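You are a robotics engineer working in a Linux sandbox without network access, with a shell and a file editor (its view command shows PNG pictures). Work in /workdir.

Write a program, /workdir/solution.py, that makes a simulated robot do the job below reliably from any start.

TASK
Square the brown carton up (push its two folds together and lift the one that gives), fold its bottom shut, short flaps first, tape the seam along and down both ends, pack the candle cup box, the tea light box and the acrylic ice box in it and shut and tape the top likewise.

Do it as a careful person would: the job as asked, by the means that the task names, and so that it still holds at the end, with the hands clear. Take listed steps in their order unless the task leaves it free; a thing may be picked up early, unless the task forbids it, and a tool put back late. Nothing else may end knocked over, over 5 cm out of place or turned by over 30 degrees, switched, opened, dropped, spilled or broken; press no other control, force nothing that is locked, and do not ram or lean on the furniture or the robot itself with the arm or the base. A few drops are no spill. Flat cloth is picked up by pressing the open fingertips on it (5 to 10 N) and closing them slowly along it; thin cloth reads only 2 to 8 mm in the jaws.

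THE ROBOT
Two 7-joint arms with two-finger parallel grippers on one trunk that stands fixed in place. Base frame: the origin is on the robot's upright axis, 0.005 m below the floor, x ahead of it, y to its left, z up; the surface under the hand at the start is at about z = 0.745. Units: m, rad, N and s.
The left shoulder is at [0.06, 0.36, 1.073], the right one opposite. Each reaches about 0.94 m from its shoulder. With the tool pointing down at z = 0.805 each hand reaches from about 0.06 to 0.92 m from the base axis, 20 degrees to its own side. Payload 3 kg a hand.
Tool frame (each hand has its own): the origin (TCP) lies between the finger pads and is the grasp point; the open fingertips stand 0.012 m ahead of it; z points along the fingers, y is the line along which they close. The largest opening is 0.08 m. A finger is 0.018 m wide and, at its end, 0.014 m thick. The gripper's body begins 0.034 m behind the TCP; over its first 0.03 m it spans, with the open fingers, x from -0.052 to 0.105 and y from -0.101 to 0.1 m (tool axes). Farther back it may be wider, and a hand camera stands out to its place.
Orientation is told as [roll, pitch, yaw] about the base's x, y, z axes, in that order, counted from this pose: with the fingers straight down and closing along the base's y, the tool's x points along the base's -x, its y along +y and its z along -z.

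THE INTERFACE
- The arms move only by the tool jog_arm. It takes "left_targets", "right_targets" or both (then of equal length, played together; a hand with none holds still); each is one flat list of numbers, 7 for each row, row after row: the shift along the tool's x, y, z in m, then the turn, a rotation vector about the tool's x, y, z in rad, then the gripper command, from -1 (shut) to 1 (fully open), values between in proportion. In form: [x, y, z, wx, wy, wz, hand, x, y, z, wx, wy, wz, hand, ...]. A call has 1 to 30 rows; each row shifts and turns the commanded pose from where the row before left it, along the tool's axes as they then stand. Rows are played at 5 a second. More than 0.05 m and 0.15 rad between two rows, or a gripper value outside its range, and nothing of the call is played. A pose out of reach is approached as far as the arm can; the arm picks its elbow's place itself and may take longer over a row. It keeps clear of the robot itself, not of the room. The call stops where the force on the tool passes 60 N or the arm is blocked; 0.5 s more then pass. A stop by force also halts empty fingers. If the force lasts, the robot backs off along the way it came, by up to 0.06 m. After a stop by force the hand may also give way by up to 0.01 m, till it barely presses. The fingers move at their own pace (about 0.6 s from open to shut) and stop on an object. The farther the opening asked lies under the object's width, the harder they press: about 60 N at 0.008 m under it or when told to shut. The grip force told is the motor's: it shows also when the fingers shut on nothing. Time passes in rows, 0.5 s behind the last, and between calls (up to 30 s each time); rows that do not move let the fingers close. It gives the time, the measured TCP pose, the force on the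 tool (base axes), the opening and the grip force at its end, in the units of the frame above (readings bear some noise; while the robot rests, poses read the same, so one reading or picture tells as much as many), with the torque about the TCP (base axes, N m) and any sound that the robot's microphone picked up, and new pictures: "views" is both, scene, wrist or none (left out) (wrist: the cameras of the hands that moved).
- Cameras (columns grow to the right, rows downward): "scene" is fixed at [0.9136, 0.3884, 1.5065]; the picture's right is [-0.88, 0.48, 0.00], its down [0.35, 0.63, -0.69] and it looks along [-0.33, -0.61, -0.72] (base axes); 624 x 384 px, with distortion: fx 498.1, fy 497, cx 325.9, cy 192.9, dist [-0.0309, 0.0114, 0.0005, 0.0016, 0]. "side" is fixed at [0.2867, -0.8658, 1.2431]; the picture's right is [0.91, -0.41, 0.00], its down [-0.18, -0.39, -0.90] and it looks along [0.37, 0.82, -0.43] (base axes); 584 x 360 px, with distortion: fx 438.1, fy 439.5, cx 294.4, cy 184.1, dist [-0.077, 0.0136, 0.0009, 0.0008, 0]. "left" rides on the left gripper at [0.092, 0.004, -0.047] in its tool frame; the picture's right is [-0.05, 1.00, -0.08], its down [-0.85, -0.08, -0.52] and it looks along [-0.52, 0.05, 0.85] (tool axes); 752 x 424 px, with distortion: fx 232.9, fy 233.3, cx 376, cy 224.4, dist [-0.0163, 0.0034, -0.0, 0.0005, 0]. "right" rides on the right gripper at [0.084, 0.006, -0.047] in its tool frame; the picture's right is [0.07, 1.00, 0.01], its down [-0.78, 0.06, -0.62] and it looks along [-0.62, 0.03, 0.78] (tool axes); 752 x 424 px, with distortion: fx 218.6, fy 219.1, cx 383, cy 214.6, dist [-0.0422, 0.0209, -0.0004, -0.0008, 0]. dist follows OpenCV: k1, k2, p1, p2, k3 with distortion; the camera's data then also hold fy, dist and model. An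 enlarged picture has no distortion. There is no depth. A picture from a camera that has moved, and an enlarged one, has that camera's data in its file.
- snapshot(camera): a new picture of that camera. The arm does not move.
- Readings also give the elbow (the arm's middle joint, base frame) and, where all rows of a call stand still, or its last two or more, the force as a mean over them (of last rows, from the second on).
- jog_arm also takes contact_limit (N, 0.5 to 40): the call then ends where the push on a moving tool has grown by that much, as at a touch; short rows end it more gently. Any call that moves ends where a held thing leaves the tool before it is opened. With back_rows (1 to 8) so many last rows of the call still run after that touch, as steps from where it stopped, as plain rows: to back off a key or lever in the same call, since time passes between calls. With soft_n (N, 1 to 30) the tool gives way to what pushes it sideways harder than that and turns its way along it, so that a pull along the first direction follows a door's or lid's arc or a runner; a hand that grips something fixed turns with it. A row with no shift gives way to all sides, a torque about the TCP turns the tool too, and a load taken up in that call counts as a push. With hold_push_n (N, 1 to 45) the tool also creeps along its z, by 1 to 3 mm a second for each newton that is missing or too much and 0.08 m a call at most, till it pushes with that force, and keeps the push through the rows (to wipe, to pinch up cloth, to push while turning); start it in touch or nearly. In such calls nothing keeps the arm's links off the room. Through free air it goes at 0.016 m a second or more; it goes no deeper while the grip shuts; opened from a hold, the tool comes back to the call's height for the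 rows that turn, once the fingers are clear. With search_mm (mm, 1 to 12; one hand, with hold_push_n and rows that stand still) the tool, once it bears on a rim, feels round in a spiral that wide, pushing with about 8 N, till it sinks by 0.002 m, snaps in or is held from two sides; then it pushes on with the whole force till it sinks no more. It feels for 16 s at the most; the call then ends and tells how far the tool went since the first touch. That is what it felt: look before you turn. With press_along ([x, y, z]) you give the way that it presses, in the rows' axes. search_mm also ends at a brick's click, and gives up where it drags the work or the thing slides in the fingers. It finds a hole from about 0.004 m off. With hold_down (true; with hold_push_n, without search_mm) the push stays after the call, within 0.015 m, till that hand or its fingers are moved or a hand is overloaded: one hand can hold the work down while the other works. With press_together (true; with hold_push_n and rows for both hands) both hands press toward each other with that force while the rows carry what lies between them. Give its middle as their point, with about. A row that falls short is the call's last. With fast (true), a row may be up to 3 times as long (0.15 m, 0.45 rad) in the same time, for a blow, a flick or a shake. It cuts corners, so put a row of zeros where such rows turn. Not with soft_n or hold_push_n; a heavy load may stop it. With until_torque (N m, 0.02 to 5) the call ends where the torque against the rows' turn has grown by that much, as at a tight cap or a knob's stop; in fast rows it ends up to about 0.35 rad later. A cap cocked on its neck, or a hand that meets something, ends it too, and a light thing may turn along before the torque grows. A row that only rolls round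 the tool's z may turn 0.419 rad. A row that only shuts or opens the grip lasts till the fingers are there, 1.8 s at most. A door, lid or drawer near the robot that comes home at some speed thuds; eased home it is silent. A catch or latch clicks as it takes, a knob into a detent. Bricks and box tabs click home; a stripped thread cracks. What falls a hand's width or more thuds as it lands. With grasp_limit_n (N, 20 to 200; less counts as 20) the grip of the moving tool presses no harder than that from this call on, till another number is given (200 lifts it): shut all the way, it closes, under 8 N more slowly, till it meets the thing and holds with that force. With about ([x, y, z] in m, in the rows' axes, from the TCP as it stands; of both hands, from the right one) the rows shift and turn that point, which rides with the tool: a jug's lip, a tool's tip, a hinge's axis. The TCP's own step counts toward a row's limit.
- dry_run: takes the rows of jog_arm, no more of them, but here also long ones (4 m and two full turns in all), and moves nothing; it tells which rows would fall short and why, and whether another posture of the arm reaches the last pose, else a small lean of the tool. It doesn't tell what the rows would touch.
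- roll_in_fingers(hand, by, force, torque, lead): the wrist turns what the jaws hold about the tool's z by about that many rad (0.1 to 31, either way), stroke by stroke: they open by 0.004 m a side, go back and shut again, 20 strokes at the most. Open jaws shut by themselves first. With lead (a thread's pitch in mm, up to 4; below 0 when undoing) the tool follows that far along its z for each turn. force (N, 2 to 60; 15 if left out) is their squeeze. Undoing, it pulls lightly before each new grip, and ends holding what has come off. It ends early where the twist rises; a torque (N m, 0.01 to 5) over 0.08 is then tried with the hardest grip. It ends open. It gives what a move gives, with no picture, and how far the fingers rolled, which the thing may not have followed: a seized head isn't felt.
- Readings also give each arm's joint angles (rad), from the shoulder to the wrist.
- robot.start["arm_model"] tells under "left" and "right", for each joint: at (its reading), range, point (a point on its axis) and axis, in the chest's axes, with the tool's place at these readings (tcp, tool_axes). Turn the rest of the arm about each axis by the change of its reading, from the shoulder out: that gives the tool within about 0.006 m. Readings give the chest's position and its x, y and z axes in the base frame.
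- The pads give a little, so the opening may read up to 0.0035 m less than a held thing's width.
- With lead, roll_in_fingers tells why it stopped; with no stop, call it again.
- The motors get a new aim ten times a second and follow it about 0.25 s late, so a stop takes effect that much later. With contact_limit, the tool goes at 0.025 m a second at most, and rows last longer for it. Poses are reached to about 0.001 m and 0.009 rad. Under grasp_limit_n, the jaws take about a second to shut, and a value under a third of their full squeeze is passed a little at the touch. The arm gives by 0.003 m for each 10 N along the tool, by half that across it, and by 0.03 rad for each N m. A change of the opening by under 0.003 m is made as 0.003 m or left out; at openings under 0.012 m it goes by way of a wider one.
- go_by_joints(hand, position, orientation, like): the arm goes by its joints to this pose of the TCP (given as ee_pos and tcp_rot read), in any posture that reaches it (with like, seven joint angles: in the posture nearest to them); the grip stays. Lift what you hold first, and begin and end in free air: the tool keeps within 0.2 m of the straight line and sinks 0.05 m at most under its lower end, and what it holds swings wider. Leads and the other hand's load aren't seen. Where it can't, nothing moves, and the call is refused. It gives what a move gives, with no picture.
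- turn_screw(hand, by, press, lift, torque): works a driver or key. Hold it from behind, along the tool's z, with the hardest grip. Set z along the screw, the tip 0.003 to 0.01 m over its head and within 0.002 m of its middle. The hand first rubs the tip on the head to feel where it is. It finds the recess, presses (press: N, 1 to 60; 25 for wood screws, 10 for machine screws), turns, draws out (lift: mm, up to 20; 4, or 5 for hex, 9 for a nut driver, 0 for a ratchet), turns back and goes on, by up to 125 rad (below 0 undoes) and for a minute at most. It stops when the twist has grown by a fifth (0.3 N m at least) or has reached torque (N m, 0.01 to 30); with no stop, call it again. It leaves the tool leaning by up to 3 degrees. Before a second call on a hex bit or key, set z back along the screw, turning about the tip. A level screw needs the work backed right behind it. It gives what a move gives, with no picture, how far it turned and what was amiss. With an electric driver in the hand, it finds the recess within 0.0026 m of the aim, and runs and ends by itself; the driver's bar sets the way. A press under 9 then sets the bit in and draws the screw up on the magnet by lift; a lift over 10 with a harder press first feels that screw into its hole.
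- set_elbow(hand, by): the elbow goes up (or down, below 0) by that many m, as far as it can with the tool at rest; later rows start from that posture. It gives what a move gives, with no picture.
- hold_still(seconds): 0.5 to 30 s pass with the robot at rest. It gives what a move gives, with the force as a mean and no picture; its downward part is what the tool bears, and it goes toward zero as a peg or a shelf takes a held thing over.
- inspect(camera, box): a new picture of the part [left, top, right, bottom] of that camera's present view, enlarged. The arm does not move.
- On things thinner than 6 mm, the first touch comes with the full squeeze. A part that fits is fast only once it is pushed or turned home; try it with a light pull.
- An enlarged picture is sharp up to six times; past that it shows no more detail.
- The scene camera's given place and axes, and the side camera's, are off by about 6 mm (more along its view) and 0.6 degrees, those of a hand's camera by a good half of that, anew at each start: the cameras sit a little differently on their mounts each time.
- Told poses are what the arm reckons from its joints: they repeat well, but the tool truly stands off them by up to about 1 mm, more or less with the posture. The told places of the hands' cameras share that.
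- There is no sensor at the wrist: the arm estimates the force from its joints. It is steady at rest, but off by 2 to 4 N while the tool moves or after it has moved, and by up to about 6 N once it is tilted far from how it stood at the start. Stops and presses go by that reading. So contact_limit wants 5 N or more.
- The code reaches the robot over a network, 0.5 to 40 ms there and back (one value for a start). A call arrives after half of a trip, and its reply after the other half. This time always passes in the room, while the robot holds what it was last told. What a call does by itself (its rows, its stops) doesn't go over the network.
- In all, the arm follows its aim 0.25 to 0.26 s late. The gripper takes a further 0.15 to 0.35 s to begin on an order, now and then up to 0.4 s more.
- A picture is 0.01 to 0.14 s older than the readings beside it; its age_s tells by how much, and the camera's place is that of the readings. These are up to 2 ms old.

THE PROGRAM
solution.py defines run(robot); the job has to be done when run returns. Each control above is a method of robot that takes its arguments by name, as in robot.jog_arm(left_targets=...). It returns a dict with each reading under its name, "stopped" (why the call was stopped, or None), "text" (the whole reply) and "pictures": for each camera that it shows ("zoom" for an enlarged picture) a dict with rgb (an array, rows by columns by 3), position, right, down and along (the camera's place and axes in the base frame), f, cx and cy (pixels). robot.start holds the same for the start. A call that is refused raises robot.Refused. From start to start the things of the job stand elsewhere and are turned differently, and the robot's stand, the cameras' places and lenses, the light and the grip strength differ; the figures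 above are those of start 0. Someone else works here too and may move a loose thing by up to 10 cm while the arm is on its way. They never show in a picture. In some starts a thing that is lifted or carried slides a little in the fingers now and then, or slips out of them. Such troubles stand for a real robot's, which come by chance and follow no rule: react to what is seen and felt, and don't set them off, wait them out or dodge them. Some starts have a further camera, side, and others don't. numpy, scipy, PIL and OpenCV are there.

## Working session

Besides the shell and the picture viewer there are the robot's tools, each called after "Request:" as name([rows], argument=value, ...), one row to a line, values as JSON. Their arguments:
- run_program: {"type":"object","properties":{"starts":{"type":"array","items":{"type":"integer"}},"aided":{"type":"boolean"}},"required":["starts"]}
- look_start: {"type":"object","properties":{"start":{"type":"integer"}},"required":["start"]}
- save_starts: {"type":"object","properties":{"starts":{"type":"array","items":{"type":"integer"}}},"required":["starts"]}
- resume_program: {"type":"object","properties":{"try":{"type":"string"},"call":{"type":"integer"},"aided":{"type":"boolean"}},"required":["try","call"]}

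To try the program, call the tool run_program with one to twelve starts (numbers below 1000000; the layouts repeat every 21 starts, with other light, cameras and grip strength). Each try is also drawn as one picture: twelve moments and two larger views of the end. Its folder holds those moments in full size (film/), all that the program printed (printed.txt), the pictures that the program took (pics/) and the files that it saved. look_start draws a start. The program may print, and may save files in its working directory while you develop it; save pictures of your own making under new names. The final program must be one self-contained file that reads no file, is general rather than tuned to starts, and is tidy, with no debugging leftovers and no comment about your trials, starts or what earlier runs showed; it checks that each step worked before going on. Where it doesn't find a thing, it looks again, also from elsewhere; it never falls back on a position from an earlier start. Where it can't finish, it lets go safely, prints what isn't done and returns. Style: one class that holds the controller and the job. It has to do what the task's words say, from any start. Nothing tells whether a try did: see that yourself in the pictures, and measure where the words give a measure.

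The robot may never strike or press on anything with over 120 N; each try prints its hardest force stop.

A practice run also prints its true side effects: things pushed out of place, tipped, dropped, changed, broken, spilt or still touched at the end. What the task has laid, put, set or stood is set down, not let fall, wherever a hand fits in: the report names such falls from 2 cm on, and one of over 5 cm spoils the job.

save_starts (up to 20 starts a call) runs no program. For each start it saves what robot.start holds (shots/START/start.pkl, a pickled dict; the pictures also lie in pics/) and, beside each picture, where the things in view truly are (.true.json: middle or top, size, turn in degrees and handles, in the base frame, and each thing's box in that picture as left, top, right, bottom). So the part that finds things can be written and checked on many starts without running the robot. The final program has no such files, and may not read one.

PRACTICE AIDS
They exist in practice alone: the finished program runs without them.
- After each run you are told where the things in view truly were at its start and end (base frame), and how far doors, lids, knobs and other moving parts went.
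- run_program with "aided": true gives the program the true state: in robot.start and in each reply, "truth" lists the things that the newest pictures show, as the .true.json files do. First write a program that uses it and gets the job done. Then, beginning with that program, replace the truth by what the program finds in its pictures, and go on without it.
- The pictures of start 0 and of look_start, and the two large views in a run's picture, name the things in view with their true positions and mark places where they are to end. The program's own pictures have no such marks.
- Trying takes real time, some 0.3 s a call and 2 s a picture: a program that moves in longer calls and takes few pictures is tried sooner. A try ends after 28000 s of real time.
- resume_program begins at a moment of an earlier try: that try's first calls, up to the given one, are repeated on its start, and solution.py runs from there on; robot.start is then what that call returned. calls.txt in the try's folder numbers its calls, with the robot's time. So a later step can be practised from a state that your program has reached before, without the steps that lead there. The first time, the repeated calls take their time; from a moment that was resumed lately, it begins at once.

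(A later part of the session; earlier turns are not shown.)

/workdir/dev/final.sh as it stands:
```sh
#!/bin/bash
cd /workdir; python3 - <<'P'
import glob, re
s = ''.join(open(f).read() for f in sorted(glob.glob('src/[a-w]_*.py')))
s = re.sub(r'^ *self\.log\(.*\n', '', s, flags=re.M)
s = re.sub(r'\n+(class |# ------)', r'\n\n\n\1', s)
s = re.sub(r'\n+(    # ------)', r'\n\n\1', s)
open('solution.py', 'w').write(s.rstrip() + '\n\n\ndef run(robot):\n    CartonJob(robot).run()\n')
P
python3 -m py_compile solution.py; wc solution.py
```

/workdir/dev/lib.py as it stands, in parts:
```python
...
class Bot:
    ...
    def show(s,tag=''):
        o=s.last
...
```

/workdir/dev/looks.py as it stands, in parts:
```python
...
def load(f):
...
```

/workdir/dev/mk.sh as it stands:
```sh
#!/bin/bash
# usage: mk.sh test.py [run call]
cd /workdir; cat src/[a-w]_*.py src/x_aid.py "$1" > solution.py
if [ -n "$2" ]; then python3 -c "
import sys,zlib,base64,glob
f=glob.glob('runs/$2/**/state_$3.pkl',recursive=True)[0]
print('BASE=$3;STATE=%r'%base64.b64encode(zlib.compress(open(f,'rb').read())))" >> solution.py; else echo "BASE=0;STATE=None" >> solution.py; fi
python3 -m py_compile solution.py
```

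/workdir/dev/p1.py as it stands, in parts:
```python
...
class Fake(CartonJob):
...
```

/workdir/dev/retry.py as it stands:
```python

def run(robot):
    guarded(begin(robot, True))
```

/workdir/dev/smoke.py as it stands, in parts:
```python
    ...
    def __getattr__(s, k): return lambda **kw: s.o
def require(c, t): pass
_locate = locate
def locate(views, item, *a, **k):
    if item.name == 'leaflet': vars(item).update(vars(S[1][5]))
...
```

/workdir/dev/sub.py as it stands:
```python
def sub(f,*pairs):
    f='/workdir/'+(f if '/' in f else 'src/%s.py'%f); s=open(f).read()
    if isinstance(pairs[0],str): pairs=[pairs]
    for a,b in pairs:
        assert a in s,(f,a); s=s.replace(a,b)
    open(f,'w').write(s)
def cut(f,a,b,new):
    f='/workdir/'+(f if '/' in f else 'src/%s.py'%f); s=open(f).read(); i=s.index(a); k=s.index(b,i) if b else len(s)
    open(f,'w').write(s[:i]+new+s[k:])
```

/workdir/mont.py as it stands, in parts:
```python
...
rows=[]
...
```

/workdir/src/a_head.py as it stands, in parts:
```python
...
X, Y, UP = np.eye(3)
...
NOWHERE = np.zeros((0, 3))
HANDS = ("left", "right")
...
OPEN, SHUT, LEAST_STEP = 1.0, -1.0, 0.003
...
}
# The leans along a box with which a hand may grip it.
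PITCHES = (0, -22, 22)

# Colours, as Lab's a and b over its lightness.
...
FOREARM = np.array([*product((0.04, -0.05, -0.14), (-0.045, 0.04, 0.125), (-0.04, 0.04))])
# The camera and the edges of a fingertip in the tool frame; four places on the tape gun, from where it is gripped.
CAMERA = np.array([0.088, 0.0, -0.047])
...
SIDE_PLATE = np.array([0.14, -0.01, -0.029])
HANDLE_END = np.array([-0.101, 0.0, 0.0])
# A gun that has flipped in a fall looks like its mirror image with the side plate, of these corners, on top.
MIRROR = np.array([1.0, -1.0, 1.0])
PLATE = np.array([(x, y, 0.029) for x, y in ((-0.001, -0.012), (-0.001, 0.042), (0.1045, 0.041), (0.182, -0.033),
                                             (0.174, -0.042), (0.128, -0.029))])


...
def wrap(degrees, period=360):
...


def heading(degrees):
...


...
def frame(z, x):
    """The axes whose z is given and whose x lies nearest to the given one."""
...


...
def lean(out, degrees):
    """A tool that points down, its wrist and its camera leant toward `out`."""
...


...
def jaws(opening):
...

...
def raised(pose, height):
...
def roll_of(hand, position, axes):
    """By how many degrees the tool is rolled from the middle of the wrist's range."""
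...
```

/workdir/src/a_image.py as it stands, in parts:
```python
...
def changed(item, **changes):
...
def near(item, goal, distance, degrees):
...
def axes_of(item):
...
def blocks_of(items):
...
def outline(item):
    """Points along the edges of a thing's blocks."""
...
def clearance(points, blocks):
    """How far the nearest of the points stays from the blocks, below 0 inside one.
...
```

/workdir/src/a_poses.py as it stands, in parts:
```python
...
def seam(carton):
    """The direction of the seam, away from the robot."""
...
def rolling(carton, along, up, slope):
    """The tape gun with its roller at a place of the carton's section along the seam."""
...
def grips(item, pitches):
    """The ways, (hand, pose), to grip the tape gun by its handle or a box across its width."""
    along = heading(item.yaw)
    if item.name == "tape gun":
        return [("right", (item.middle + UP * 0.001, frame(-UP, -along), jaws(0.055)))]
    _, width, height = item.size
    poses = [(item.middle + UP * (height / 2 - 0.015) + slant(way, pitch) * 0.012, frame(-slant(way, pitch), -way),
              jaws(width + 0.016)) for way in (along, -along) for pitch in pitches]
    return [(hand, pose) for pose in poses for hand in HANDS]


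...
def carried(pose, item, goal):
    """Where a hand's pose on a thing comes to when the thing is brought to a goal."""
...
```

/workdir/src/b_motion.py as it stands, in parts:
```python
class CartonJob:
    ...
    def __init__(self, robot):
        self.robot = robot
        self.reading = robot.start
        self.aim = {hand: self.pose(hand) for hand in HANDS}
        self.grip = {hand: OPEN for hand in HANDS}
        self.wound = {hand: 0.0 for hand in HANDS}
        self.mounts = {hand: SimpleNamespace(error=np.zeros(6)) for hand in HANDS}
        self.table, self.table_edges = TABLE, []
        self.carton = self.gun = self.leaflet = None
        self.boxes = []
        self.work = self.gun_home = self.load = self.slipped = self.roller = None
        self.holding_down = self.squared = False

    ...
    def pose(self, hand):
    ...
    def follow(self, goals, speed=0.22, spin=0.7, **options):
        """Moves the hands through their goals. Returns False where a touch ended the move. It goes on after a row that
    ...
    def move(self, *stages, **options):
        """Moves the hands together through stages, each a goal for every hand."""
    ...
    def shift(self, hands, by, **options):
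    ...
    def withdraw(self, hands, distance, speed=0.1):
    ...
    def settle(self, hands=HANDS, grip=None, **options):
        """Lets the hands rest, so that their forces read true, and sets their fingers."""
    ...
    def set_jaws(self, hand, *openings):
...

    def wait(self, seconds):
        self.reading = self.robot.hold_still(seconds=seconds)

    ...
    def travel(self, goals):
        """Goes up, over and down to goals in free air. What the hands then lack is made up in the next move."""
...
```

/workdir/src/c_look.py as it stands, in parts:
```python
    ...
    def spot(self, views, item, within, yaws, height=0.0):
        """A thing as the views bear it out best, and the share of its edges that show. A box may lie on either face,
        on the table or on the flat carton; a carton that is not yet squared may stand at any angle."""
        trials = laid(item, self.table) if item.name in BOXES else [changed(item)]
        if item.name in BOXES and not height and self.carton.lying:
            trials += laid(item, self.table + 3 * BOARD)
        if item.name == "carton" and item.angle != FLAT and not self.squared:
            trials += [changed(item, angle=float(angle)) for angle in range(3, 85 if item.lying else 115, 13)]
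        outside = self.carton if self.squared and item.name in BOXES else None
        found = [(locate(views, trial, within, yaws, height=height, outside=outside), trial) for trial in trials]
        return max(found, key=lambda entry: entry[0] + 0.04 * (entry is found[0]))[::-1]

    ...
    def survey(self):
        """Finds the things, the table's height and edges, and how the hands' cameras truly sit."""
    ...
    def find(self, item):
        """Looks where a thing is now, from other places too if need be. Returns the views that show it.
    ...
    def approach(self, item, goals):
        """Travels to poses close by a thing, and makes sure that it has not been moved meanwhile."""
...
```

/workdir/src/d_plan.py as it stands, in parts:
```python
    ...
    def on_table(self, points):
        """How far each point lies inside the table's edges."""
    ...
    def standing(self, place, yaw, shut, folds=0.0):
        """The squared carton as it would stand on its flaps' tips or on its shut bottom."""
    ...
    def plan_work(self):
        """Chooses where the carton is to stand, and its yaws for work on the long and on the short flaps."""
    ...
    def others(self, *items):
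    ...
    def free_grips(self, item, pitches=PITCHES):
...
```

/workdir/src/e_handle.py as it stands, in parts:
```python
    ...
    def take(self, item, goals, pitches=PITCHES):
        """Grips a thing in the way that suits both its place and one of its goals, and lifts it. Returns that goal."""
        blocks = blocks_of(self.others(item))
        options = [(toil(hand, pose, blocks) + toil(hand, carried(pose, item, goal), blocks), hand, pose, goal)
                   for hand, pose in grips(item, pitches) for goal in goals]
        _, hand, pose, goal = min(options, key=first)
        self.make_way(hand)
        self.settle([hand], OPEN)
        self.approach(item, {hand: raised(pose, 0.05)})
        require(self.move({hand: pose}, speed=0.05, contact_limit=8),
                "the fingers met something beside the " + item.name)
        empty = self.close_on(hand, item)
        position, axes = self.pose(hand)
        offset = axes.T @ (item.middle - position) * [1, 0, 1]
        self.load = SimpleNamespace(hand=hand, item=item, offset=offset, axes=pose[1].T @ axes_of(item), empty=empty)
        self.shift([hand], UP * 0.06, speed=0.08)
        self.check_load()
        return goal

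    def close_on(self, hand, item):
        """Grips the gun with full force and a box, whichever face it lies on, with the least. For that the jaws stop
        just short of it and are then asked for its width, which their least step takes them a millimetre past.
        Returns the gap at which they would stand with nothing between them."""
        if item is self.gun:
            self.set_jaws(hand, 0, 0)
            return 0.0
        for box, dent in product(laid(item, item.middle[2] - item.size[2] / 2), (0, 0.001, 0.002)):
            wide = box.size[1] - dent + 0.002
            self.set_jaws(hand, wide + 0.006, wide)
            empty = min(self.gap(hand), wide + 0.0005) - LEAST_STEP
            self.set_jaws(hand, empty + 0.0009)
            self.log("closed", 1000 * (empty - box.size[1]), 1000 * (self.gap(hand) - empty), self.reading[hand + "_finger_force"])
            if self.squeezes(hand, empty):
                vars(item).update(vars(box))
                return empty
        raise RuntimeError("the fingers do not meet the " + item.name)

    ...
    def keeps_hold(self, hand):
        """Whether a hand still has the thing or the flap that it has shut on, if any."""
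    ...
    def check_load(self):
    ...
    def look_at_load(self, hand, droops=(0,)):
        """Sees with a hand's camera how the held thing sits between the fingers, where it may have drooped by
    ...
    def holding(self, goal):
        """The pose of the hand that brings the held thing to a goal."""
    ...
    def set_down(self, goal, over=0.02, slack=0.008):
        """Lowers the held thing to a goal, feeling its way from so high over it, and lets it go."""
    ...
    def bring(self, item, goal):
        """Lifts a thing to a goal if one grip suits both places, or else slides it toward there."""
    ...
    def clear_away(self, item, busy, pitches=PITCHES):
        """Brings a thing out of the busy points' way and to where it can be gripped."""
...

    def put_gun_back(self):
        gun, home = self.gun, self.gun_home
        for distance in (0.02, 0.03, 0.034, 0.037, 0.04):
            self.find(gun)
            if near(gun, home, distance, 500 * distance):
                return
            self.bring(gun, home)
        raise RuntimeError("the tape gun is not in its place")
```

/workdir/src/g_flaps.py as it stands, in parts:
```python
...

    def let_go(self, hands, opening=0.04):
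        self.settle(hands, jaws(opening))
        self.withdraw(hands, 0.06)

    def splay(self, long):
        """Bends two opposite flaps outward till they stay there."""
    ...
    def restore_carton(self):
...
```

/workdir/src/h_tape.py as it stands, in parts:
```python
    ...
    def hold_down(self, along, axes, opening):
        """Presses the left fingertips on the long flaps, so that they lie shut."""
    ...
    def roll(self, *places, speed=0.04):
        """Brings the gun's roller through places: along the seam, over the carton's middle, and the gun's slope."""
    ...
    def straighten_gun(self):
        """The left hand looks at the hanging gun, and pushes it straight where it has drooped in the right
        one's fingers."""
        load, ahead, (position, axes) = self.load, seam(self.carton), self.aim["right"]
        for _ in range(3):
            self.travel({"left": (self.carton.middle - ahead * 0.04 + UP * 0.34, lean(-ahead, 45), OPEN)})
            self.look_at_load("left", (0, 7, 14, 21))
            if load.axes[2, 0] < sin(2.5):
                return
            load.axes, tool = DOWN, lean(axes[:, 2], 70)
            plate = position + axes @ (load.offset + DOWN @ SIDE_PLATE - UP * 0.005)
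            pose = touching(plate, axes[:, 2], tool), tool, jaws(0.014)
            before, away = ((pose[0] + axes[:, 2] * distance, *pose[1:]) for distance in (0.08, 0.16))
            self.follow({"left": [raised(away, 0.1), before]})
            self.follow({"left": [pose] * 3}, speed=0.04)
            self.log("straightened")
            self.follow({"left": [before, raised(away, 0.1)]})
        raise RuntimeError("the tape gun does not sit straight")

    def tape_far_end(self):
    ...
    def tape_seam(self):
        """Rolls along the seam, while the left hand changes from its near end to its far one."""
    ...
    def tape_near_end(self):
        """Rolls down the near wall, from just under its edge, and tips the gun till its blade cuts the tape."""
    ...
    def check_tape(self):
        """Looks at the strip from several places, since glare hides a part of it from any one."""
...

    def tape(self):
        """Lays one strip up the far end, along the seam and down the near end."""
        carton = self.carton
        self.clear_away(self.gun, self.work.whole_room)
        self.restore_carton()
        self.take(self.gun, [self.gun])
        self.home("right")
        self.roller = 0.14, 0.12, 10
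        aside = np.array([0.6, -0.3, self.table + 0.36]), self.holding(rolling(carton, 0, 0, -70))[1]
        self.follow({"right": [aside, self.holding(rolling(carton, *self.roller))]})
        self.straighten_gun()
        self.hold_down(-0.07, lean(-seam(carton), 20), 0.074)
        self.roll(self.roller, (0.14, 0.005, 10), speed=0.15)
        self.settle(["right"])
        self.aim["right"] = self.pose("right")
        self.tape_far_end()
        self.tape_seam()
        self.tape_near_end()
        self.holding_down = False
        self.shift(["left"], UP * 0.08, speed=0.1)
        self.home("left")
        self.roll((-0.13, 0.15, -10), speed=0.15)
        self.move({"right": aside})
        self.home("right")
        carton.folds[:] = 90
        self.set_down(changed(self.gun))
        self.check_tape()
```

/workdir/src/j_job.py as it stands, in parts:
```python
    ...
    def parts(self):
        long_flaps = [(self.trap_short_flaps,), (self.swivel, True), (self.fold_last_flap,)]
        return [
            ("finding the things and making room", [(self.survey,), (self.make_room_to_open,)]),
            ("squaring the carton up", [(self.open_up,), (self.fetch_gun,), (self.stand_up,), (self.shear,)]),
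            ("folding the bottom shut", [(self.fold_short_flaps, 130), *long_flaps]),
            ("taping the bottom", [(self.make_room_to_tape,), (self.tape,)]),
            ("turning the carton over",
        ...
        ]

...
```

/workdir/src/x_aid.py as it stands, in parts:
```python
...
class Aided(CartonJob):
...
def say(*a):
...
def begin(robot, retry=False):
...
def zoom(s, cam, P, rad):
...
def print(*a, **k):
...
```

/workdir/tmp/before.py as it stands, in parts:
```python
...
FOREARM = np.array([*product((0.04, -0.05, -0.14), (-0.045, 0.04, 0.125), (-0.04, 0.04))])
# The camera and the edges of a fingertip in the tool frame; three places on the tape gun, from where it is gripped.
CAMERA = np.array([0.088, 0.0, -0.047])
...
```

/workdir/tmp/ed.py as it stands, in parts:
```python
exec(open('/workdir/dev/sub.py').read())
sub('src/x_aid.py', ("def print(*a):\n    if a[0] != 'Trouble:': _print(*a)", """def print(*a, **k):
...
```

```bash
cd /workdir; cat > tmp/e.py <<'E'
exec(open('dev/sub.py').read())
cut('a_head','HANDLE_END =','\n\ndef require','''# A gun that has flipped in a fall looks like its mirror image with the side plate, of these corners, on top.
MIRROR = np.array([1.0, -1.0, 1.0])
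PLATE = np.array([(x, y, 0.029) for x, y in ((0, -0.015), (0, 0.041), (0.103, 0.041), (0.182, -0.028),
                                             (0.175, -0.038), (0.13, -0.027))])
''')
sub('a_head',('four places on the tape gun','three places on the tape gun'),
('''PITCHES = (0, -22, 22)
''','''PITCHES, DROOPS = (0, -22, 22), (0, 7, 14, 21)
'''),('# The leans along a box with which a hand may grip it.','# The leans along a box with which a hand may grip it, and the angles by which the gun may droop in the fingers.'))
sub('a_poses','''    """The ways, (hand, pose), to grip the tape gun by its handle or a box across its width."""
    along = heading(item.yaw)
    if item.name == "tape gun":
        return [("right", (item.middle + UP * 0.001, frame(-UP, -along), jaws(0.055)))]
''','''    """The ways, (hand, pose), to grip the tape gun by its handle or a box across its width. Where any grip will do,
    a gun that points toward the robot is gripped the other way round."""
    along = heading(item.yaw)
    if item.name == "tape gun":
        position = item.middle + UP * 0.001 - along * 0.02 * item.flipped
        averted = pitches == PITCHES and abs(roll_of("right", position, frame(-UP, -along))) > 140
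        return [("right", (position, frame(-UP, along if averted else -along), jaws(0.055)))]
''')
sub('c_look',('''        """A thing as the views bear it out best, and the share of its edges that show. A box may lie on either face,
        on the table or on the flat carton; a carton that is not yet squared may stand at any angle."""
''','''        """A thing as the views bear it out best, and the share of its edges that show. A box may lie on either face,
        on the table or on the flat carton; a carton that is not yet squared may stand at any angle; a gun that has
        fallen may lie on either side and point any way."""
'''),('''        outside = self.carton if''','''        if item is self.gun is self.slipped:
            trials, yaws = [*trials, changed(item, flipped=not item.flipped)], np.r_[yaws, yaws + 180]
        outside = self.carton if'''))
sub('e_handle',('''        self.approach(item, {hand: raised(pose, 0.05)})
        require(self.move({hand: pose}, speed=0.05, contact_limit=8),
                "the fingers met something beside the " + item.name)
        empty = self.close_on(hand, item)
        position, axes = self.pose(hand)
        offset = axes.T @ (item.middle - position) * [1, 0, 1]
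        self.load = SimpleNamespace(hand=hand, item=item, offset=offset, axes=pose[1].T @ axes_of(item), empty=empty)
        self.shift([hand], UP * 0.06, speed=0.08)
        self.check_load()
        return goal
''','''        self.approach(item, {hand: raised(pose, 0.05)})
        self.seize(hand, pose, item, item)
        self.shift([hand], UP * 0.06, speed=0.08)
        self.check_load()
        return goal

    def seize(self, hand, pose, item, there):
        """Brings a hand to its pose on a thing, which is there, and grips it."""
        require(self.move({hand: pose}, speed=0.05, contact_limit=8),
                "the fingers met something beside the " + item.name)
        empty = self.close_on(hand, item)
        position, axes = self.pose(hand)
        offset = axes.T @ (there.middle - position) * [1, 0, 1]
        self.load = SimpleNamespace(hand=hand, item=item, offset=offset, axes=pose[1].T @ axes_of(there), empty=empty)
'''),('''            self.set_jaws(hand, 0, 0)
''','''            self.set_jaws(hand, 0, 0)
            require(self.keeps_hold(hand), "the fingers do not meet the tape gun")
'''))
cut('e_handle','    def put_gun_back',None,'''    def swing_gun(self, gun=None):
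        """Swings the held gun from the right hand's home to where it is to hang, or else back."""
        aside = np.array([0.6, -0.3, self.table + 0.36]), self.holding(rolling(self.carton, 0, 0, -70))[1]
        if gun:
            self.home("right")
            self.follow({"right": [aside, self.holding(gun)]})
        else:
            self.move({"right": aside})
            self.home("right")

    def turn_gun_over(self):
        """The left hand takes the hanging gun by the handle's end, gives it half a turn and hands it back."""
        gun, out = self.gun, heading(-110)
        hanging = changed(gun, middle=np.array([0.55, 0.1, self.table + 0.45]), yaw=0.0, frame=frame(out, -UP))
        end = hanging.middle + UP * 0.102, lean(-out, 0), jaws(0.055)
        beside = end[0] + np.cross(out, UP) * 0.2 + UP * 0.05, lean(np.cross(out, UP), 40), OPEN
        self.take(gun, [gun], [0])
        self.swing_gun(hanging)
        self.travel({"left": beside})
        self.look_at_load("left", DROOPS)
        self.move({"right": self.holding(hanging), "left": raised(end, 0.05)}, speed=0.1)
        self.seize("left", end, gun, hanging)
        self.log("handed")
        self.let_go(["right"], 0.055, 0.1)
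        self.move({"left": (None, lean(out, 0))})
        gun.middle = gun.middle + heading(gun.yaw + 90 + 180 * gun.flipped) * 0.034
        gun.flipped = not gun.flipped
        self.seize("right", carried(grips(gun, [0])[0][1], gun, hanging), gun, hanging)
        self.log("handed")
        self.let_go(["left"], 0.055)
        self.move({"left": beside})
        self.home("left")
        self.swing_gun()
        self.set_down(changed(gun))

    def ready_gun(self):
        """Brings the gun out of the way and to where it is good to grip, with its roll uppermost."""
        self.clear_away(self.gun, self.work.whole_room, [0])
        if self.gun.flipped:
            self.turn_gun_over()
            self.clear_away(self.gun, self.work.whole_room, [0])
        require(not self.gun.flipped, "the tape gun lies upside down")
        self.slipped = None

    def put_gun_back(self):
        gun = self.gun
        if gun is self.slipped:
            self.ready_gun()
        for distance in (0.02, 0.03, 0.034, 0.037, 0.04):
            self.find(gun)
            home = changed(self.gun_home, yaw=gun.yaw + wrap(self.gun_home.yaw - gun.yaw))
            if near(gun, home, distance, 500 * distance):
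                return
            self.bring(gun, home)
        raise RuntimeError("the tape gun is not in its place")
''')
sub('g_flaps','''    def let_go(self, hands, opening=0.04):
        self.settle(hands, jaws(opening))
        self.withdraw(hands, 0.06)

''','')
sub('b_motion',('''    def wait(self''','''    def let_go(self, hands, opening=0.04, distance=0.06):
        self.settle(hands, jaws(opening))
        self.withdraw(hands, distance)

    def wait(self'''),('self.holding_down = self.squared = False','self.holding_down = self.squared = self.strip_cut = False'))
sub('h_tape','self.look_at_load("left", (0, 7, 14, 21))','self.look_at_load("left", DROOPS)')
cut('h_tape','    def tape(self)',None,'''    def lay_strip(self):
        """Lays one strip up the far end, along the seam and down the near end."""
        carton = self.carton
        self.ready_gun()
        self.restore_carton()
        self.take(self.gun, [self.gun], [0])
        self.roller = 0.14, 0.12, 10
        self.swing_gun(rolling(carton, *self.roller))
        self.straighten_gun()
        self.hold_down(-0.07, lean(-seam(carton), 20), 0.074)
        self.roll(self.roller, (0.14, 0.005, 10), speed=0.15)
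        self.settle(["right"])
        self.aim["right"] = self.pose("right")
        self.tape_far_end()
        self.tape_seam()
        self.tape_near_end()
        self.holding_down, self.strip_cut, carton.folds[:] = False, True, 90
        self.shift(["left"], UP * 0.08, speed=0.1)
        self.home("left")
        self.roll((-0.13, 0.15, -10), speed=0.15)
        self.swing_gun()
        self.set_down(changed(self.gun))

    def tape(self):
        """Lays a strip, unless an attempt that was cut short has laid one, and checks it."""
        if not self.strip_cut:
            self.lay_strip()
        self.strip_cut = False
        self.check_tape()
''')
sub('j_job','[(self.make_room_to_tape,), (self.tape,)]','[(self.make_room_to_tape,), (self.tape,), (self.ready_gun,)]')
E
python3 tmp/e.py; cat > dev/t_flip.py <<'E'

def run(robot):
    s = begin(robot)
    log = Aided.log
    def more(s, tag, *a):
        log(s, tag, *a)
        if tag == 'handed':
            for cam in ('scene', 'side'):
                try: zoom(s, cam, s.pose('right')[0] + UP * 0.05, 0.2)
                except s.robot.Refused: pass
            say(s.robot.truth.get('red tape gun'), s.pose('right')[0], s.pose('left')[0])
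    Aided.log = more
    try:
        s.survey(); s.plan_work(); s.work.gun_way = NOWHERE; s.work.whole_room = NOWHERE
        s.find(s.gun)
        s.turn_gun_over()
        s.gun.flipped = False; s.slipped = s.gun; s.gun.yaw += 130; s.gun.middle = s.gun.middle + [0.05, 0.06, 0]
        s.put_gun_back(); s.home(*HANDS)
    except Exception: say(traceback.format_exc())
E
dev/mk.sh dev/t_flip.py; cat dev/smoke.py | head -40; OMP_NUM_THREADS=1 python3 dev/smoke.py
```

```text
"""Runs solution.py against a kinematic stub (no physics, vision stubbed, checks off) to catch plain coding errors."""
import os, sys, pickle, glob
os.chdir('/workdir'); G = {'__name__': '__main__'}
S = pickle.load(open('data/scenes.pkl', 'rb'))[int((sys.argv + [4])[1])]; start = pickle.load(open(glob.glob('shots/*/start.pkl')[0], 'rb'))
exec(compile(open('solution.py').read(), 'solution.py', 'exec'))
os.makedirs('tmp/smoke', exist_ok=True); os.chdir('tmp/smoke'); os.system('rm -f *')
class Stub:
    class Refused(Exception): pass
    def __init__(s): s.start = {k: v for k, v in start.items() if k != 'truth'}; s.o = dict(s.start, stopped=None, text='heard: rip, snap'); s.n = 0
    def jog_arm(s, **k):
        s.o = o = dict(s.o); s.n += 1
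        for h in HANDS:
            rows = np.reshape(k.get(h + '_targets', []), (-1, 7)); assert len(rows) <= 30
            p, R = np.array(o[h + '_ee_pos']), Rotation.from_euler('xyz', o[h + '_tcp_rot']).as_matrix() @ DOWN
            for r in rows:
                assert length(r[:3]) <= 0.05 and length(r[3:6]) <= 0.15 and abs(r[6]) <= 1, r
                p, R = p + R @ r[:3], R @ Rotation.from_rotvec(r[3:6]).as_matrix()
            o[h + '_ee_pos'], o[h + '_tcp_rot'] = p, Rotation.from_matrix(R @ DOWN).as_euler('xyz')
        return o
    def __getattr__(s, k): return lambda **kw: s.o
def require(c, t): pass
_locate = locate
def locate(views, item, *a, **k):
    if item.name == 'leaflet': vars(item).update(vars(S[1][5]))
    return 0.9
def fit(*a, **k): return 0.9
def tinted(*a): return 0.9
def line_support(*a): return 0.1
def table_edges(*a): return list(S[2])
def seen_fold(v, c, i): return c.folds[i]
def make_out(s, views):
    s.table = S[0]; s.boxes = [laid(b, s.table)[0] for b in S[1][:3]]; s.carton, s.gun = S[1][3:5]; return []
CartonJob.make_out = make_out; _tt = CartonJob.touch_table
CartonJob.touch_table = lambda s, t: (_tt(s, t), S[0])[1]
def tape_contrast(*a): return np.ones(3)
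CartonJob.look = lambda s, hands=HANDS: (s.settle(hands), [None])[1]
if 'Aided' in globals(): del Aided.look
r = Stub(); run(r); print(r.n, 'calls'); os.system('grep -A30 "CRASH\\|TROUBLE" log.txt 2>/dev/null | tail -12 | cut -c1-200')
9 calls
```

```bash
cd /workdir; tail -3 tmp/smoke/log.txt; python3 - <<'E'
import pickle
S=pickle.load(open('data/scenes.pkl','rb'))
for s in (S.values() if isinstance(S,dict) else S):
    for i in s[1]:
        if i: vars(i).setdefault('flipped',False)
pickle.dump(S,open('data/scenes.pkl','wb'))
print([(k,s[1][4].middle[:2].round(2).tolist(),round(s[1][4].yaw)) for k,s in (S.items() if isinstance(S,dict) else enumerate(S))])
E
OMP_NUM_THREADS=1 python3 dev/smoke.py 17; tail -4 tmp/smoke/log.txt | cut -c1-200
```

```text
  File "solution.py", line 293, in shape
AttributeError: 'types.SimpleNamespace' object has no attribute 'flipped'

[(0, [0.66, -0.5], 61), (1, [0.82, -0.54], 10), (2, [0.9, -0.48], 30), (3, [0.8, -0.36], 7), (4, [0.91, -0.45], 47), (5, [0.92, -0.3], 88), (6, [0.94, -0.44], 85), (7, [0.94, -0.63], 62), (8, [1.02, -0.36], 85), (9, [0.97, -0.53], 86), (10, [0.92, -0.05], 66), (11, [0.83, -0.42], 3), (12, [0.91, -0.51], 69), (13, [0.54, -0.39], 57), (14, [0.44, -0.46], 14), (15, [0.94, -0.51], 6), (16, [0.65, -0.43], -41), (17, [0.48, -0.53], 53), (18, [0.44, -0.49], 28), (19, [0.44, -0.5], -55), (20, [0.93, -0.51], -18)]
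67 calls
  [73] ['heard: rip, snap']
  [74] ['heard: rip, snap']
74 found: tape gun at [ 0.483 -0.532  0.76 ] 53.5 support 0.90
  [75] ['heard: rip, snap']solution.py:956: UserWarning: Gimbal lock detected. Setting third angle to zero since it is not possible to uniquely determine all angles.
  self.reading = self.robot.jog_arm(**targets, **options)
```

```bash
cd /workdir; tail -22 solution.py | cut -c1-140
```

```text
    try: job.run()
    except Exception as e: say('CRASH', traceback.format_exc()); print('CRASH', repr(e))

def run(robot):
    s = begin(robot)
    log = Aided.log
    def more(s, tag, *a):
        log(s, tag, *a)
        if tag == 'handed':
            for cam in ('scene', 'side'):
                try: zoom(s, cam, s.pose('right')[0] + UP * 0.05, 0.2)
                except s.robot.Refused: pass
            say(s.robot.truth.get('red tape gun'), s.pose('right')[0], s.pose('left')[0])
    Aided.log = more
    try:
        s.survey(); s.plan_work(); s.work.gun_way = NOWHERE; s.work.whole_room = NOWHERE
        s.find(s.gun)
        s.turn_gun_over()
        s.gun.flipped = False; s.slipped = s.gun; s.gun.yaw += 130; s.gun.middle = s.gun.middle + [0.05, 0.06, 0]
        s.put_gun_back(); s.home(*HANDS)
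    except Exception: say(traceback.format_exc())
BASE=0;STATE=None
```

Request:
run_program(starts=[17], aided=true)

```text
start 17: the program ran to its end; ended at 297 s after 122 calls; force stops 0; side effects: none; picture: runs/130_start17/film.png
truly, at the start (base frame, m): candle cup box middle [0.588, 0.131, 0.752], turned -18.0 degrees; brown carton inside top [0.522, -0.129, 0.802], turned -156.0 degrees; tea light box middle [0.403, 0.076, 0.75], turned 114.0 degrees; acrylic ice box middle [0.646, 0.025, 0.751], turned 23.0 degrees; brown carton left top flap middle [0.598, -0.233, 0.739], turned to 0.0 degrees (shut 90.0, open 0.0); brown carton front top flap middle [0.574, -0.247, 0.732], turned to 0.0 degrees (shut 90.0, open 0.0); brown carton back top flap middle [0.451, -0.302, 0.741], turned to 0.0 degrees (shut 90.0, open 0.0); brown carton left wall middle [0.565, -0.158, 0.739], turned to 2.0 degrees (shut 90.0, open 0.0); brown carton right top flap middle [0.424, -0.309, 0.735], turned to -0.0 degrees (shut 90.0, open 0.0); brown carton back wall middle [0.416, -0.224, 0.741], turned to 178.0 degrees (shut 90.0, open 0.0); red tape gun middle [0.491, -0.492, 0.76], turned 54.0 degrees; brown carton right wall middle [0.391, -0.235, 0.735], turned to 2.0 degrees (shut 90.0, open 0.0); brown carton left bottom flap middle [0.532, -0.084, 0.739], turned to 0.0 degrees (shut 90.0, open 0.0); brown carton front bottom flap middle [0.506, -0.092, 0.732], turned to 0.0 degrees (shut 90.0, open 0.0); leaflet middle [0.832, -0.343, 0.863], turned -99.0 degrees; brown carton back bottom flap middle [0.382, -0.146, 0.741], turned to 0.0 degrees (shut 90.0, open 0.0)
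truly, at the end (base frame, m): brown carton middle [0.54, -0.169, 0.732], turned -156.0 degrees; candle cup box middle [0.588, 0.131, 0.752], turned -18.0 degrees; brown carton inside top [0.522, -0.129, 0.802], turned -156.0 degrees; tea light box middle [0.403, 0.076, 0.75], turned 114.0 degrees; acrylic ice box middle [0.646, 0.025, 0.751], turned 23.0 degrees; red tape gun middle [0.493, -0.483, 0.76], turned 52.0 degrees; brown carton back top flap middle [0.451, -0.302, 0.741], turned to 0.0 degrees (shut 90.0, open 0.0); brown carton right top flap middle [0.424, -0.309, 0.735], turned to -0.0 degrees (shut 90.0, open 0.0)
truly, parts that move: brown carton left top flap turns from 90 (shut) to 0 (open) degrees: 0 at the start, 0 to 0 on the way, 0 at the end; brown carton front top flap turns from 90 (shut) to 0 (open) degrees: 0 at the start, 0 to 0 on the way, 0 at the end; brown carton back top flap turns from 90 (shut) to 0 (open) degrees: 0 at the start, 0 to 0 on the way, 0 at the end; brown carton left wall turns from 90 (shut) to 0 (open) degrees: 2 at the start, 2 to 2 on the way, 2 at the end; brown carton right top flap turns from 90 (shut) to 0 (open) degrees: -0 at the start, -0 to -0 on the way, -0 at the end; brown carton back wall turns from 90 (shut) to 0 (open) degrees: 178 at the start, 178 to 178 on the way, 178 at the end; brown carton right wall turns from 90 (shut) to 0 (open) degrees: 2 at the start, 2 to 2 on the way, 2 at the end; brown carton left bottom flap turns from 90 (shut) to 0 (open) degrees: 0 at the start, 0 to 0 on the way, 0 at the end
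```

```bash
cd /workdir; cut -c1-230 runs/130_start17/log.txt | sed 's/| th.*//; s/  */ /g'; python3 mont.py 4 480 $PWD/runs/130_start17/pics/*zoom.png
```

```text
 [11] ['stopped in row 15 (left hand']
12 work: [0.56 0.016 0. ] {True: 0, False: -90} []
14 found: tape gun off [-0. -0. -0.] yaw -0.4 support 0.86
17 approach: tape gun off [-0. -0. -0.] yaw -0.4 
25 load: tape gun off [ -8. -34. 39.] yaw -4.4 pitch -0.1 shift [ 1.8 0. -0.1] support 0.60 gap 0.0219 58 N
30 handed: L[ 1.7 -0.6 0.5] R[-3.1 2.5 -6.1] | 
{'name': 'red tape gun', 'centre': [0.569, 0.095, 1.14], 'size': [0.307, 0.125, 0.058], 'yaw': -15.0, 'tilt': 90, 'foot_top_z': [0.986, 1.294], 'handles': [[0.552, 0.101, 1.233]]} [0.5516 0.0984 1.1767] [0.5511 0.1005 1.2833]
41 handed: L[ 1.6 -2.2 1.3] R[-4.2 2.3 -2.7] | 
{'name': 'red tape gun', 'centre': [0.536, 0.105, 1.14], 'size': [0.307, 0.125, 0.058], 'yaw': -20.0, 'tilt': 90, 'foot_top_z': [0.986, 1.294], 'handles': [[0.551, 0.099, 1.233]]} [0.5523 0.0997 1.1982] [0.5512 0.1004 1.2833]
54 load: tape gun off [-30. 17. 3.] yaw -0.3 pitch 0.2 shift [ 0. -0. -3.5] support 0.46 gap 0.0219 58 N
 [56] ['stopped in row 6 (right hand']
58 lowered: [0.0011 0.0006 0.0011] L[-0.2 -2. 0. ] R[-1.8 1.5 -0.1] 
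65 found: tape gun off [-32. 22. 2.] yaw -2.1 support 0.65
68 approach: tape gun off [-32. 22. 2.] yaw -2.1 
76 load: tape gun off [ 22. -43. 39.] yaw -0.8 pitch -2.9 shift [0.4 0. 4.8] support 0.67 gap 0.0219 58 N
81 handed: L[-1.1 -2.4 1.7] R[-2.4 2.6 -6.5] | 
{'name': 'red tape gun', 'centre': [0.535, 0.106, 1.139], 'size': [0.307, 0.125, 0.058], 'yaw': -101.0, 'tilt': 91, 'foot_top_z': [0.984, 1.293], 'handles': [[0.551, 0.102, 1.232]]} [0.5488 0.0936 1.1968] [0.5501 0.0993 1.2838]
92 handed: L[ 2.6 -0.4 1. ] R[-3.3 1.1 -2.3] | 
{'name': 'red tape gun', 'centre': [0.566, 0.092, 1.138], 'size': [0.307, 0.125, 0.058], 'yaw': 68.0, 'tilt': 91, 'foot_top_z': [0.984, 1.292], 'handles': [[0.549, 0.097, 1.231]]} [0.5513 0.1006 1.1779] [0.5503 0.0995 1.2833]
106 load: tape gun off [-5. -7. -5.] yaw -0.3 pitch 1.2 shift [2.1 0. 3.5] support 0.23 gap 0.0219 58 N
110 lowered: [ 0.0007 0.0001 -0.0019] L[-0.7 -1. 1.3] R[-3.2 -0.5 1. ] 
117 found: tape gun off [ 0. -1. -0.] yaw 0.1 support 0.85
119 found: tape gun off [-0. -1. -0.] yaw 0.2 support 0.87
```

View /workdir/tmp/a.png

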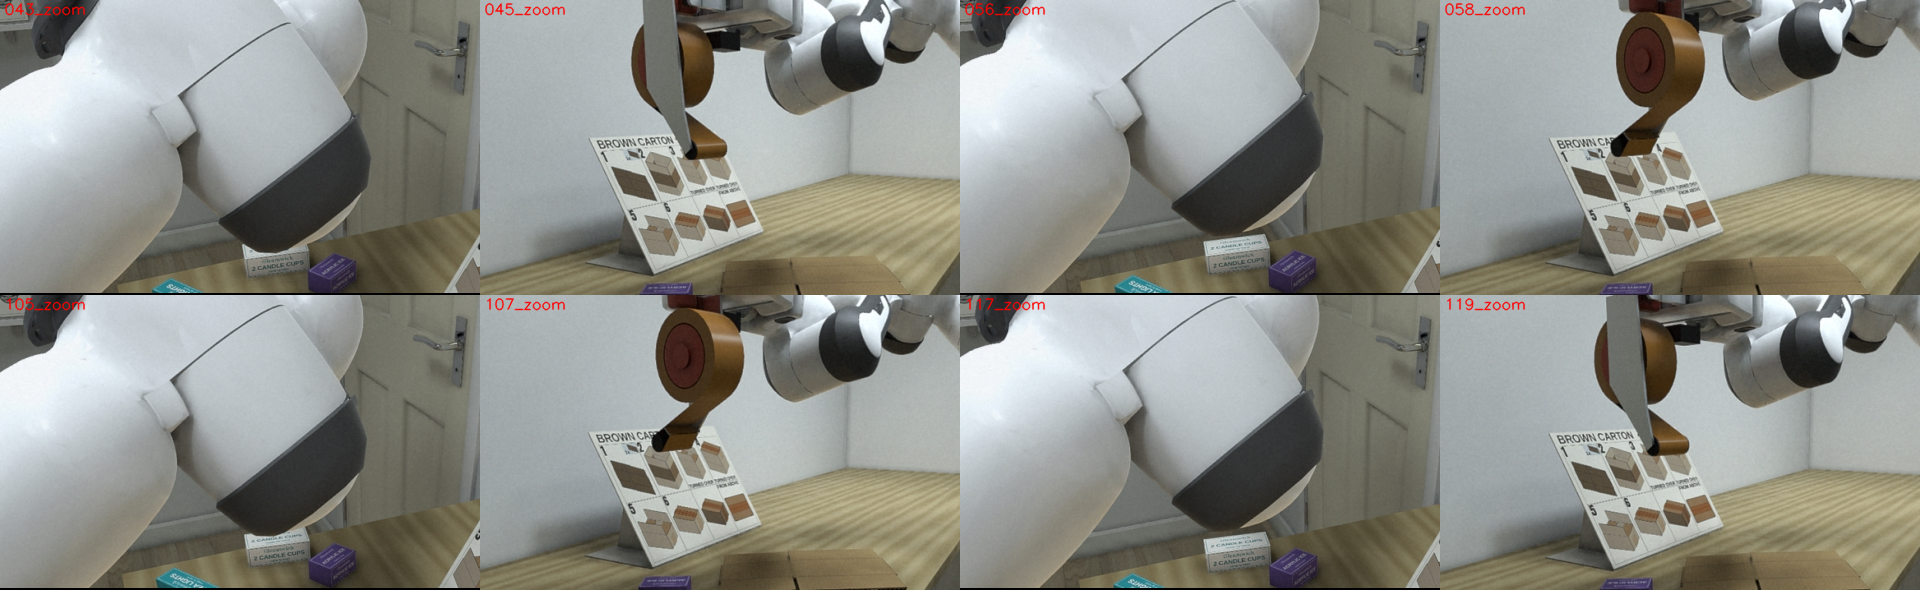

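```bash
cd /workdir; cat dev/p1.py | cut -c1-230
```

```text
import sys,pickle,time,glob
exec(''.join(open(f).read() for f in sorted(glob.glob('src/[a-w]_*.py'))))
np.set_printoptions(precision=2,suppress=True,linewidth=200)
S=pickle.load(open('data/scenes.pkl','rb'))
def table_frame(k):
    tb,I,E=S[k]; n=min(E,key=lambda e:e[0]@heading(I[5].yaw+90)); th=bearing(-n[0])-90; R=turn(UP,-th)
    return th,R,np.array([-[o for m,o in E if (R@m)[0]<-0.9][0],-n[1],0])
def far(I): return length((I[4].middle+axes_of(I[4])@ROLL_TOP-shoulder('right'))[:2])
def synth(k):
    rng=np.random.default_rng(k); most=max(far(s[1]) for s in S[:21]) if isinstance(S,list) else max(far(S[i][1]) for i in range(21))
    while True:
        r,a,g,l=rng.integers(0,21,4); tb,_,E=pickle.loads(pickle.dumps(S[r])); th,R,o=table_frame(r); I=[]
        for n,src in enumerate((a,a,a,a,g,l)):
            i=pickle.loads(pickle.dumps(S[src][1][n])); t2,R2,o2=table_frame(src)
            i.middle=R.T@(R2@i.middle-o2+o)+UP*(tb-S[src][0]); i.yaw=wrap(i.yaw-t2+th); i.size=BOXES.get(i.name); I.append(i)
        if far(I)<=most and all(clearance(outline(I[n]),blocks_of(I[:n]))>0.012 and all(clearance(outline(x),blocks_of([I[n]]))>0.012 for x in I[:n]) for n in (4,5)): return tb,I,E
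class Fake(CartonJob):
    def __init__(s,k):
        s.table,I,s.table_edges=synth(k) if k>=1000 else pickle.loads(pickle.dumps(S[k%21])); s.boxes=I[:3]; s.carton,s.gun,s.leaflet=I[3:]; s.txt=''; [setattr(b,'size',BOXES[b.name]) for b in s.boxes]; s.table_edges.append(short_
        if 20<k<1000:
            rng=np.random.default_rng(k); P=np.array([b.middle for b in s.boxes])
            while True:
                for b,p in zip(s.boxes,rng.permutation(P)): b.middle=np.r_[p[:2]+rng.uniform(-0.05,0.05,2),s.table+b.size[2]/2]; b.yaw=rng.uniform(0,180)
                if all(clearance(outline(b),blocks_of(s.others(b)))>0.018 and s.on_table(outline(b)).min()>0.03 for b in s.boxes): break
    def find(s,i): pass
    make_way=approach=withdraw=lambda s,*a,**k: None
    def tow(s,h,p,i,st): s.how='%s%.0f'%('boss' if p[2]==1 else 'tow',np.degrees(np.arccos(-p[1][2,2])))
    def drag(s,h,p,i,st): s.how='drag'+('%.0f'%(1000*length((p[0]+p[1]@[0,-0.025,0.012]-i.middle-axes_of(i)@ROLL_TOP))) if i.name=='tape gun' else '')
    def log(s,tag,*a):
        if tag=='slid' and a[0]<0: s.how+=' !%.0f'%(1000*a[0])
    def slide(s,i,g,t='(slide)'):
        if t: g0=g; g=changed(i); CartonJob.slide(s,g,g0); t='(%s %.0fcm)'%(s.how,100*length(g.middle-i.middle))
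        s.txt+=' %s%s%s'%(i.name[:3],t,'(%.2f %.2f %.0f)'%(*g.middle[:2],g.yaw) if 1<len(sys.argv)<7 else ''); s.moves.append((changed(i),g)); i.middle,i.yaw=g.middle,g.yaw
    def take(s,i,gs,*a): s.slide(i,gs[0],'')
    squared=False
    def bring_carton(s,p):
        if length((p-s.carton.middle)[:2])>0.012: s.slide(s.carton,changed(s.carton,middle=np.r_[p[:2],s.carton.middle[2]]),'')
    def set_down(s,g): pass
    def make_room(s,b): s.__dict__.setdefault('busy',b); CartonJob.make_room(s,b)
def one(k):
    j=Fake(k); t=time.time(); flat0=changed(j.carton); j.gun_home=changed(j.gun)
    try:
        j.make_room_to_open(); j.lay_out(); j.txt+=' |'; j.carton=changed(j.work.flat,angle=35.); j.fetch_gun(); j.squared=True; j.carton=j.standing(j.work.place,j.work.yaws[True],False,50.); j.txt+=' |'; j.make_room_to_tape(); j.
    except RuntimeError as e: j.txt+=' !!%s'%e
    print(k,j.work.place[:2],list(j.work.yaws.values()),j.txt,'%.0fs'%(time.time()-t),flush=True)
    im=np.full((300,370,3),255,np.uint8); px=lambda P:(int((0.7-P[1])/0.004),int((1.3-P[0])/0.004))
    for n,o in j.table_edges: cv2.line(im,px(n*o+np.cross(UP,n)*2),px(n*o-np.cross(UP,n)*2),(255,0,0))
    def dr(i,c):
        for a,b in edges_of(shape(i)[0]): cv2.line(im,px(a),px(b),c)
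    dr(flat0,(210,210,210))
    for a,b in j.moves: dr(a,(210,210,210)); cv2.line(im,px(a.middle),px(b.middle),(0,0,255))
    if hasattr(j.work,'flat'): dr(j.work.flat,(0,160,255))
    for i in j.others(flat0)+j.gone+[j.carton]: dr(i,(0,100,0))
    for p in j.work.whole_room[j.work.whole_room[:,2]<j.table+0.07]: cv2.circle(im,px(p),0,(255,0,255))
    for p in getattr(j,"busy",np.zeros((0,3))):
        if p[2]<j.table+0.08: cv2.circle(im,px(p),0,(255,200,0))
    cv2.putText(im,str(k),(4,16),0,0.6,(0,0,255),2); return im
if __name__=='__main__':
    from multiprocessing import Pool
    ims=Pool(2).map(one,[int(a) for a in sys.argv[1:]] or range(21),1)
    while len(ims)%6 and len(ims)>6: ims.append(ims[0]*0)
    cv2.imwrite('tmp/a.png',np.vstack([np.hstack(ims[i:i+6]) for i in range(0,len(ims),6)]))
```

```bash
cd /workdir; cat > dev/p4.py <<'E'
"""Gun lands at random places and headings after the bottom is taped."""
src=open('dev/p1.py').read(); exec(src[:src.index('def one(k)')])
def flip(s):
    g=s.gun; g.middle=g.middle+heading(g.yaw-90)*0.034; g.flipped=False; s.txt+=' FLIP'
Fake.turn_gun_over=flip
def one(n):
    rng=np.random.default_rng(n); j=Fake(n%21); j.gun_home=changed(j.gun); j.plan_work(); j.boxes=[]; j.squared=True
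    j.carton=j.standing(j.work.place,j.work.yaws[True],True,90.); j.work.gun,j.work.gun_way=j.gun,NOWHERE; g=j.gun
    while True:
        c=[(0.45,-0.6),(0.6,-0.3),(0.6,-0.45),(0.72,0),(0.45,0)][rng.integers(5)]
        g.middle=np.r_[c+rng.normal(0,0.1,2),j.table+0.029]; g.yaw=rng.uniform(-180,180); g.flipped=bool(rng.integers(2))
        if clearance(outline(g),blocks_of(j.others(g)))>0.003 and j.on_table(g.middle+heading(g.yaw)*0.07)>0.02: break
    at='%s %.0f %s'%(g.middle[:2],g.yaw,'F'*g.flipped); j.slipped=g
    try: j.ready_gun(); j.restore_carton(); j.txt+=' | %d'%len(j.free_grips(g,[0])); j.put_gun_back()
    except RuntimeError as e: j.txt+=' !!%s'%e
    return '%d %s %s'%(n,at,j.txt)
if __name__=='__main__':
    from multiprocessing import Pool
    print('\n'.join(Pool(2).map(one,[int(a) for a in sys.argv[1:]] or range(42),1)))
E
time OMP_NUM_THREADS=1 python3 dev/p4.py | cut -c1-200
```

```text
0 [ 0.49 -0.47] 83 F  tap FLIP | 1 tap
1 [ 0.68 -0.42] 162 F  tap FLIP | 1 tap
2 [ 0.67 -0.43] -34 F  tap FLIP | 1 tap(tow12 14cm)
3 [0.7 0.1] -75   car tap car | 1 tap
4 [ 0.5  -0.15] -47   tap(boss14 11cm) tap | 1 tap(tow12 14cm)
5 [ 0.76 -0.28] 124   tap | 1 tap(boss14 13cm)
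6 [ 0.78 -0.71] -45 F  FLIP | 1 tap(tow32 26cm) tap(boss23 8cm)
7 [ 0.48 -0.03] -99 F  tap FLIP | 1 tap(tow32 14cm) tap(drag22 4cm)
8 [0.6  0.21] 47 F  tap FLIP | 1 tap(boss23 13cm) tap(boss23 3cm) tap(drag22 5cm)
9 [0.67 0.04] 151 F  !!the tape gun cannot be got at
10 [ 0.71 -0.1 ] 156 F  tap FLIP | 1 tap(tow32 14cm)
11 [0.54 0.16] 4 F  tap(boss14 5cm) tap FLIP | 1 tap
12 [ 0.61 -0.54] -17   | 1 tap(tow0 25cm) tap(boss23 5cm)
13 [ 0.49 -0.42] -179   tap | 1 tap
14 [ 0.35 -0.76] 130 F  FLIP | 1 tap
15 [ 0.67 -0.31] 32 F  tap FLIP | 1 tap(tow12 21cm)
16 [ 0.66 -0.35] -55 F  tap FLIP | 1 tap
17 [ 0.45 -0.68] 85   | 1 tap
18 [ 0.54 -0.04] 28 F  !!the tape gun cannot be got at
19 [ 0.58 -0.61] 164 F  FLIP | 1 tap
20 [0.57 0.14] 8   tap(boss23 8cm) tap | 1 tap(tow12 23cm)
21 [ 0.52 -0.38] -140 F  tap FLIP | 1 tap
22 [ 0.47 -0.22] 4   tap | 1 tap
23 [ 0.75 -0.51] -40   | 1 tap(tow12 15cm)
24 [ 0.63 -0.42] 2   tap | 1 tap
25 [ 0.57 -0.28] 15   tap | 1 tap(tow12 21cm)
26 [ 0.69 -0.14] -11 F  car tap FLIP car | 1 tap(boss23 13cm)
27 [ 0.59 -0.26] -52 F  tap FLIP | 1 tap(boss23 13cm)
28 [ 0.77 -0.47] -74   tap | 1 tap(tow32 14cm) tap(drag22 4cm)
29 [ 0.69 -0.15] -82 F  tap FLIP | 1 !!the tape gun cannot be got at
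30 [ 0.84 -0.39] -141 F  tap FLIP | 1 tap(tow32 16cm) tap(drag22 5cm)
31 [ 0.78 -0.06] 65 F  FLIP tap(tow12 11cm) | 1 tap(tow32 18cm)
32 [0.54 0.17] 62 F  tap(boss23 10cm) tap FLIP | 1 tap
33 [0.39 0.06] -88   car tap car | 1 tap(tow12 13cm) tap(boss23 2cm)
34 [ 0.32 -0.34] 54   | 1 tap
35 [ 0.53 -0.48] 161   | 1 tap
36 [ 0.57 -0.33] -35   tap | 1 tap(tow12 17cm)
37 [ 0.4  -0.73] 73 F  FLIP | 1 tap
38 [ 0.61 -0.27] -166   tap | 1 tap
39 [ 0.45 -0.1 ] -7   tap | 1 tap
40 [ 0.49 -0.53] -159 F  tap FLIP | 1 tap
41 [ 0.75 -0.  ] 118 F  !!the tape gun cannot be got at
real	3m6.709s
user	5m38.095s
sys	0m19.472s
```

```bash
cd /workdir; dev/final.sh; awk 'length>120' solution.py | wc -l; cp solution.py old/final_ctx20a.py; dev/mk.sh dev/retry.py; OMP_NUM_THREADS=1 python3 dev/smoke.py 2>&1 | tail -5; cat dev/sum.sh
```

```text
  2057  12823 107356 solution.py
0
The carton is packed, shut and taped.
508 calls
#!/bin/bash
# usage: sum.sh run
for d in /workdir/runs/$1_start*; do echo "# $(basename $d) $(grep '^==' $d/log.txt | tail -1) | $(tail -1 $d/printed.txt | cut -c1-90)"; awk '/^==/{s=$4+1} /trouble:/{n=$1} /^TROUBLE/{print "  step " s " call " n ": " substr($0,9,230)}' $d/log.txt | sed 's/require:[0-9]* < //; s/:[0-9][0-9][0-9]*//g'; done
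```

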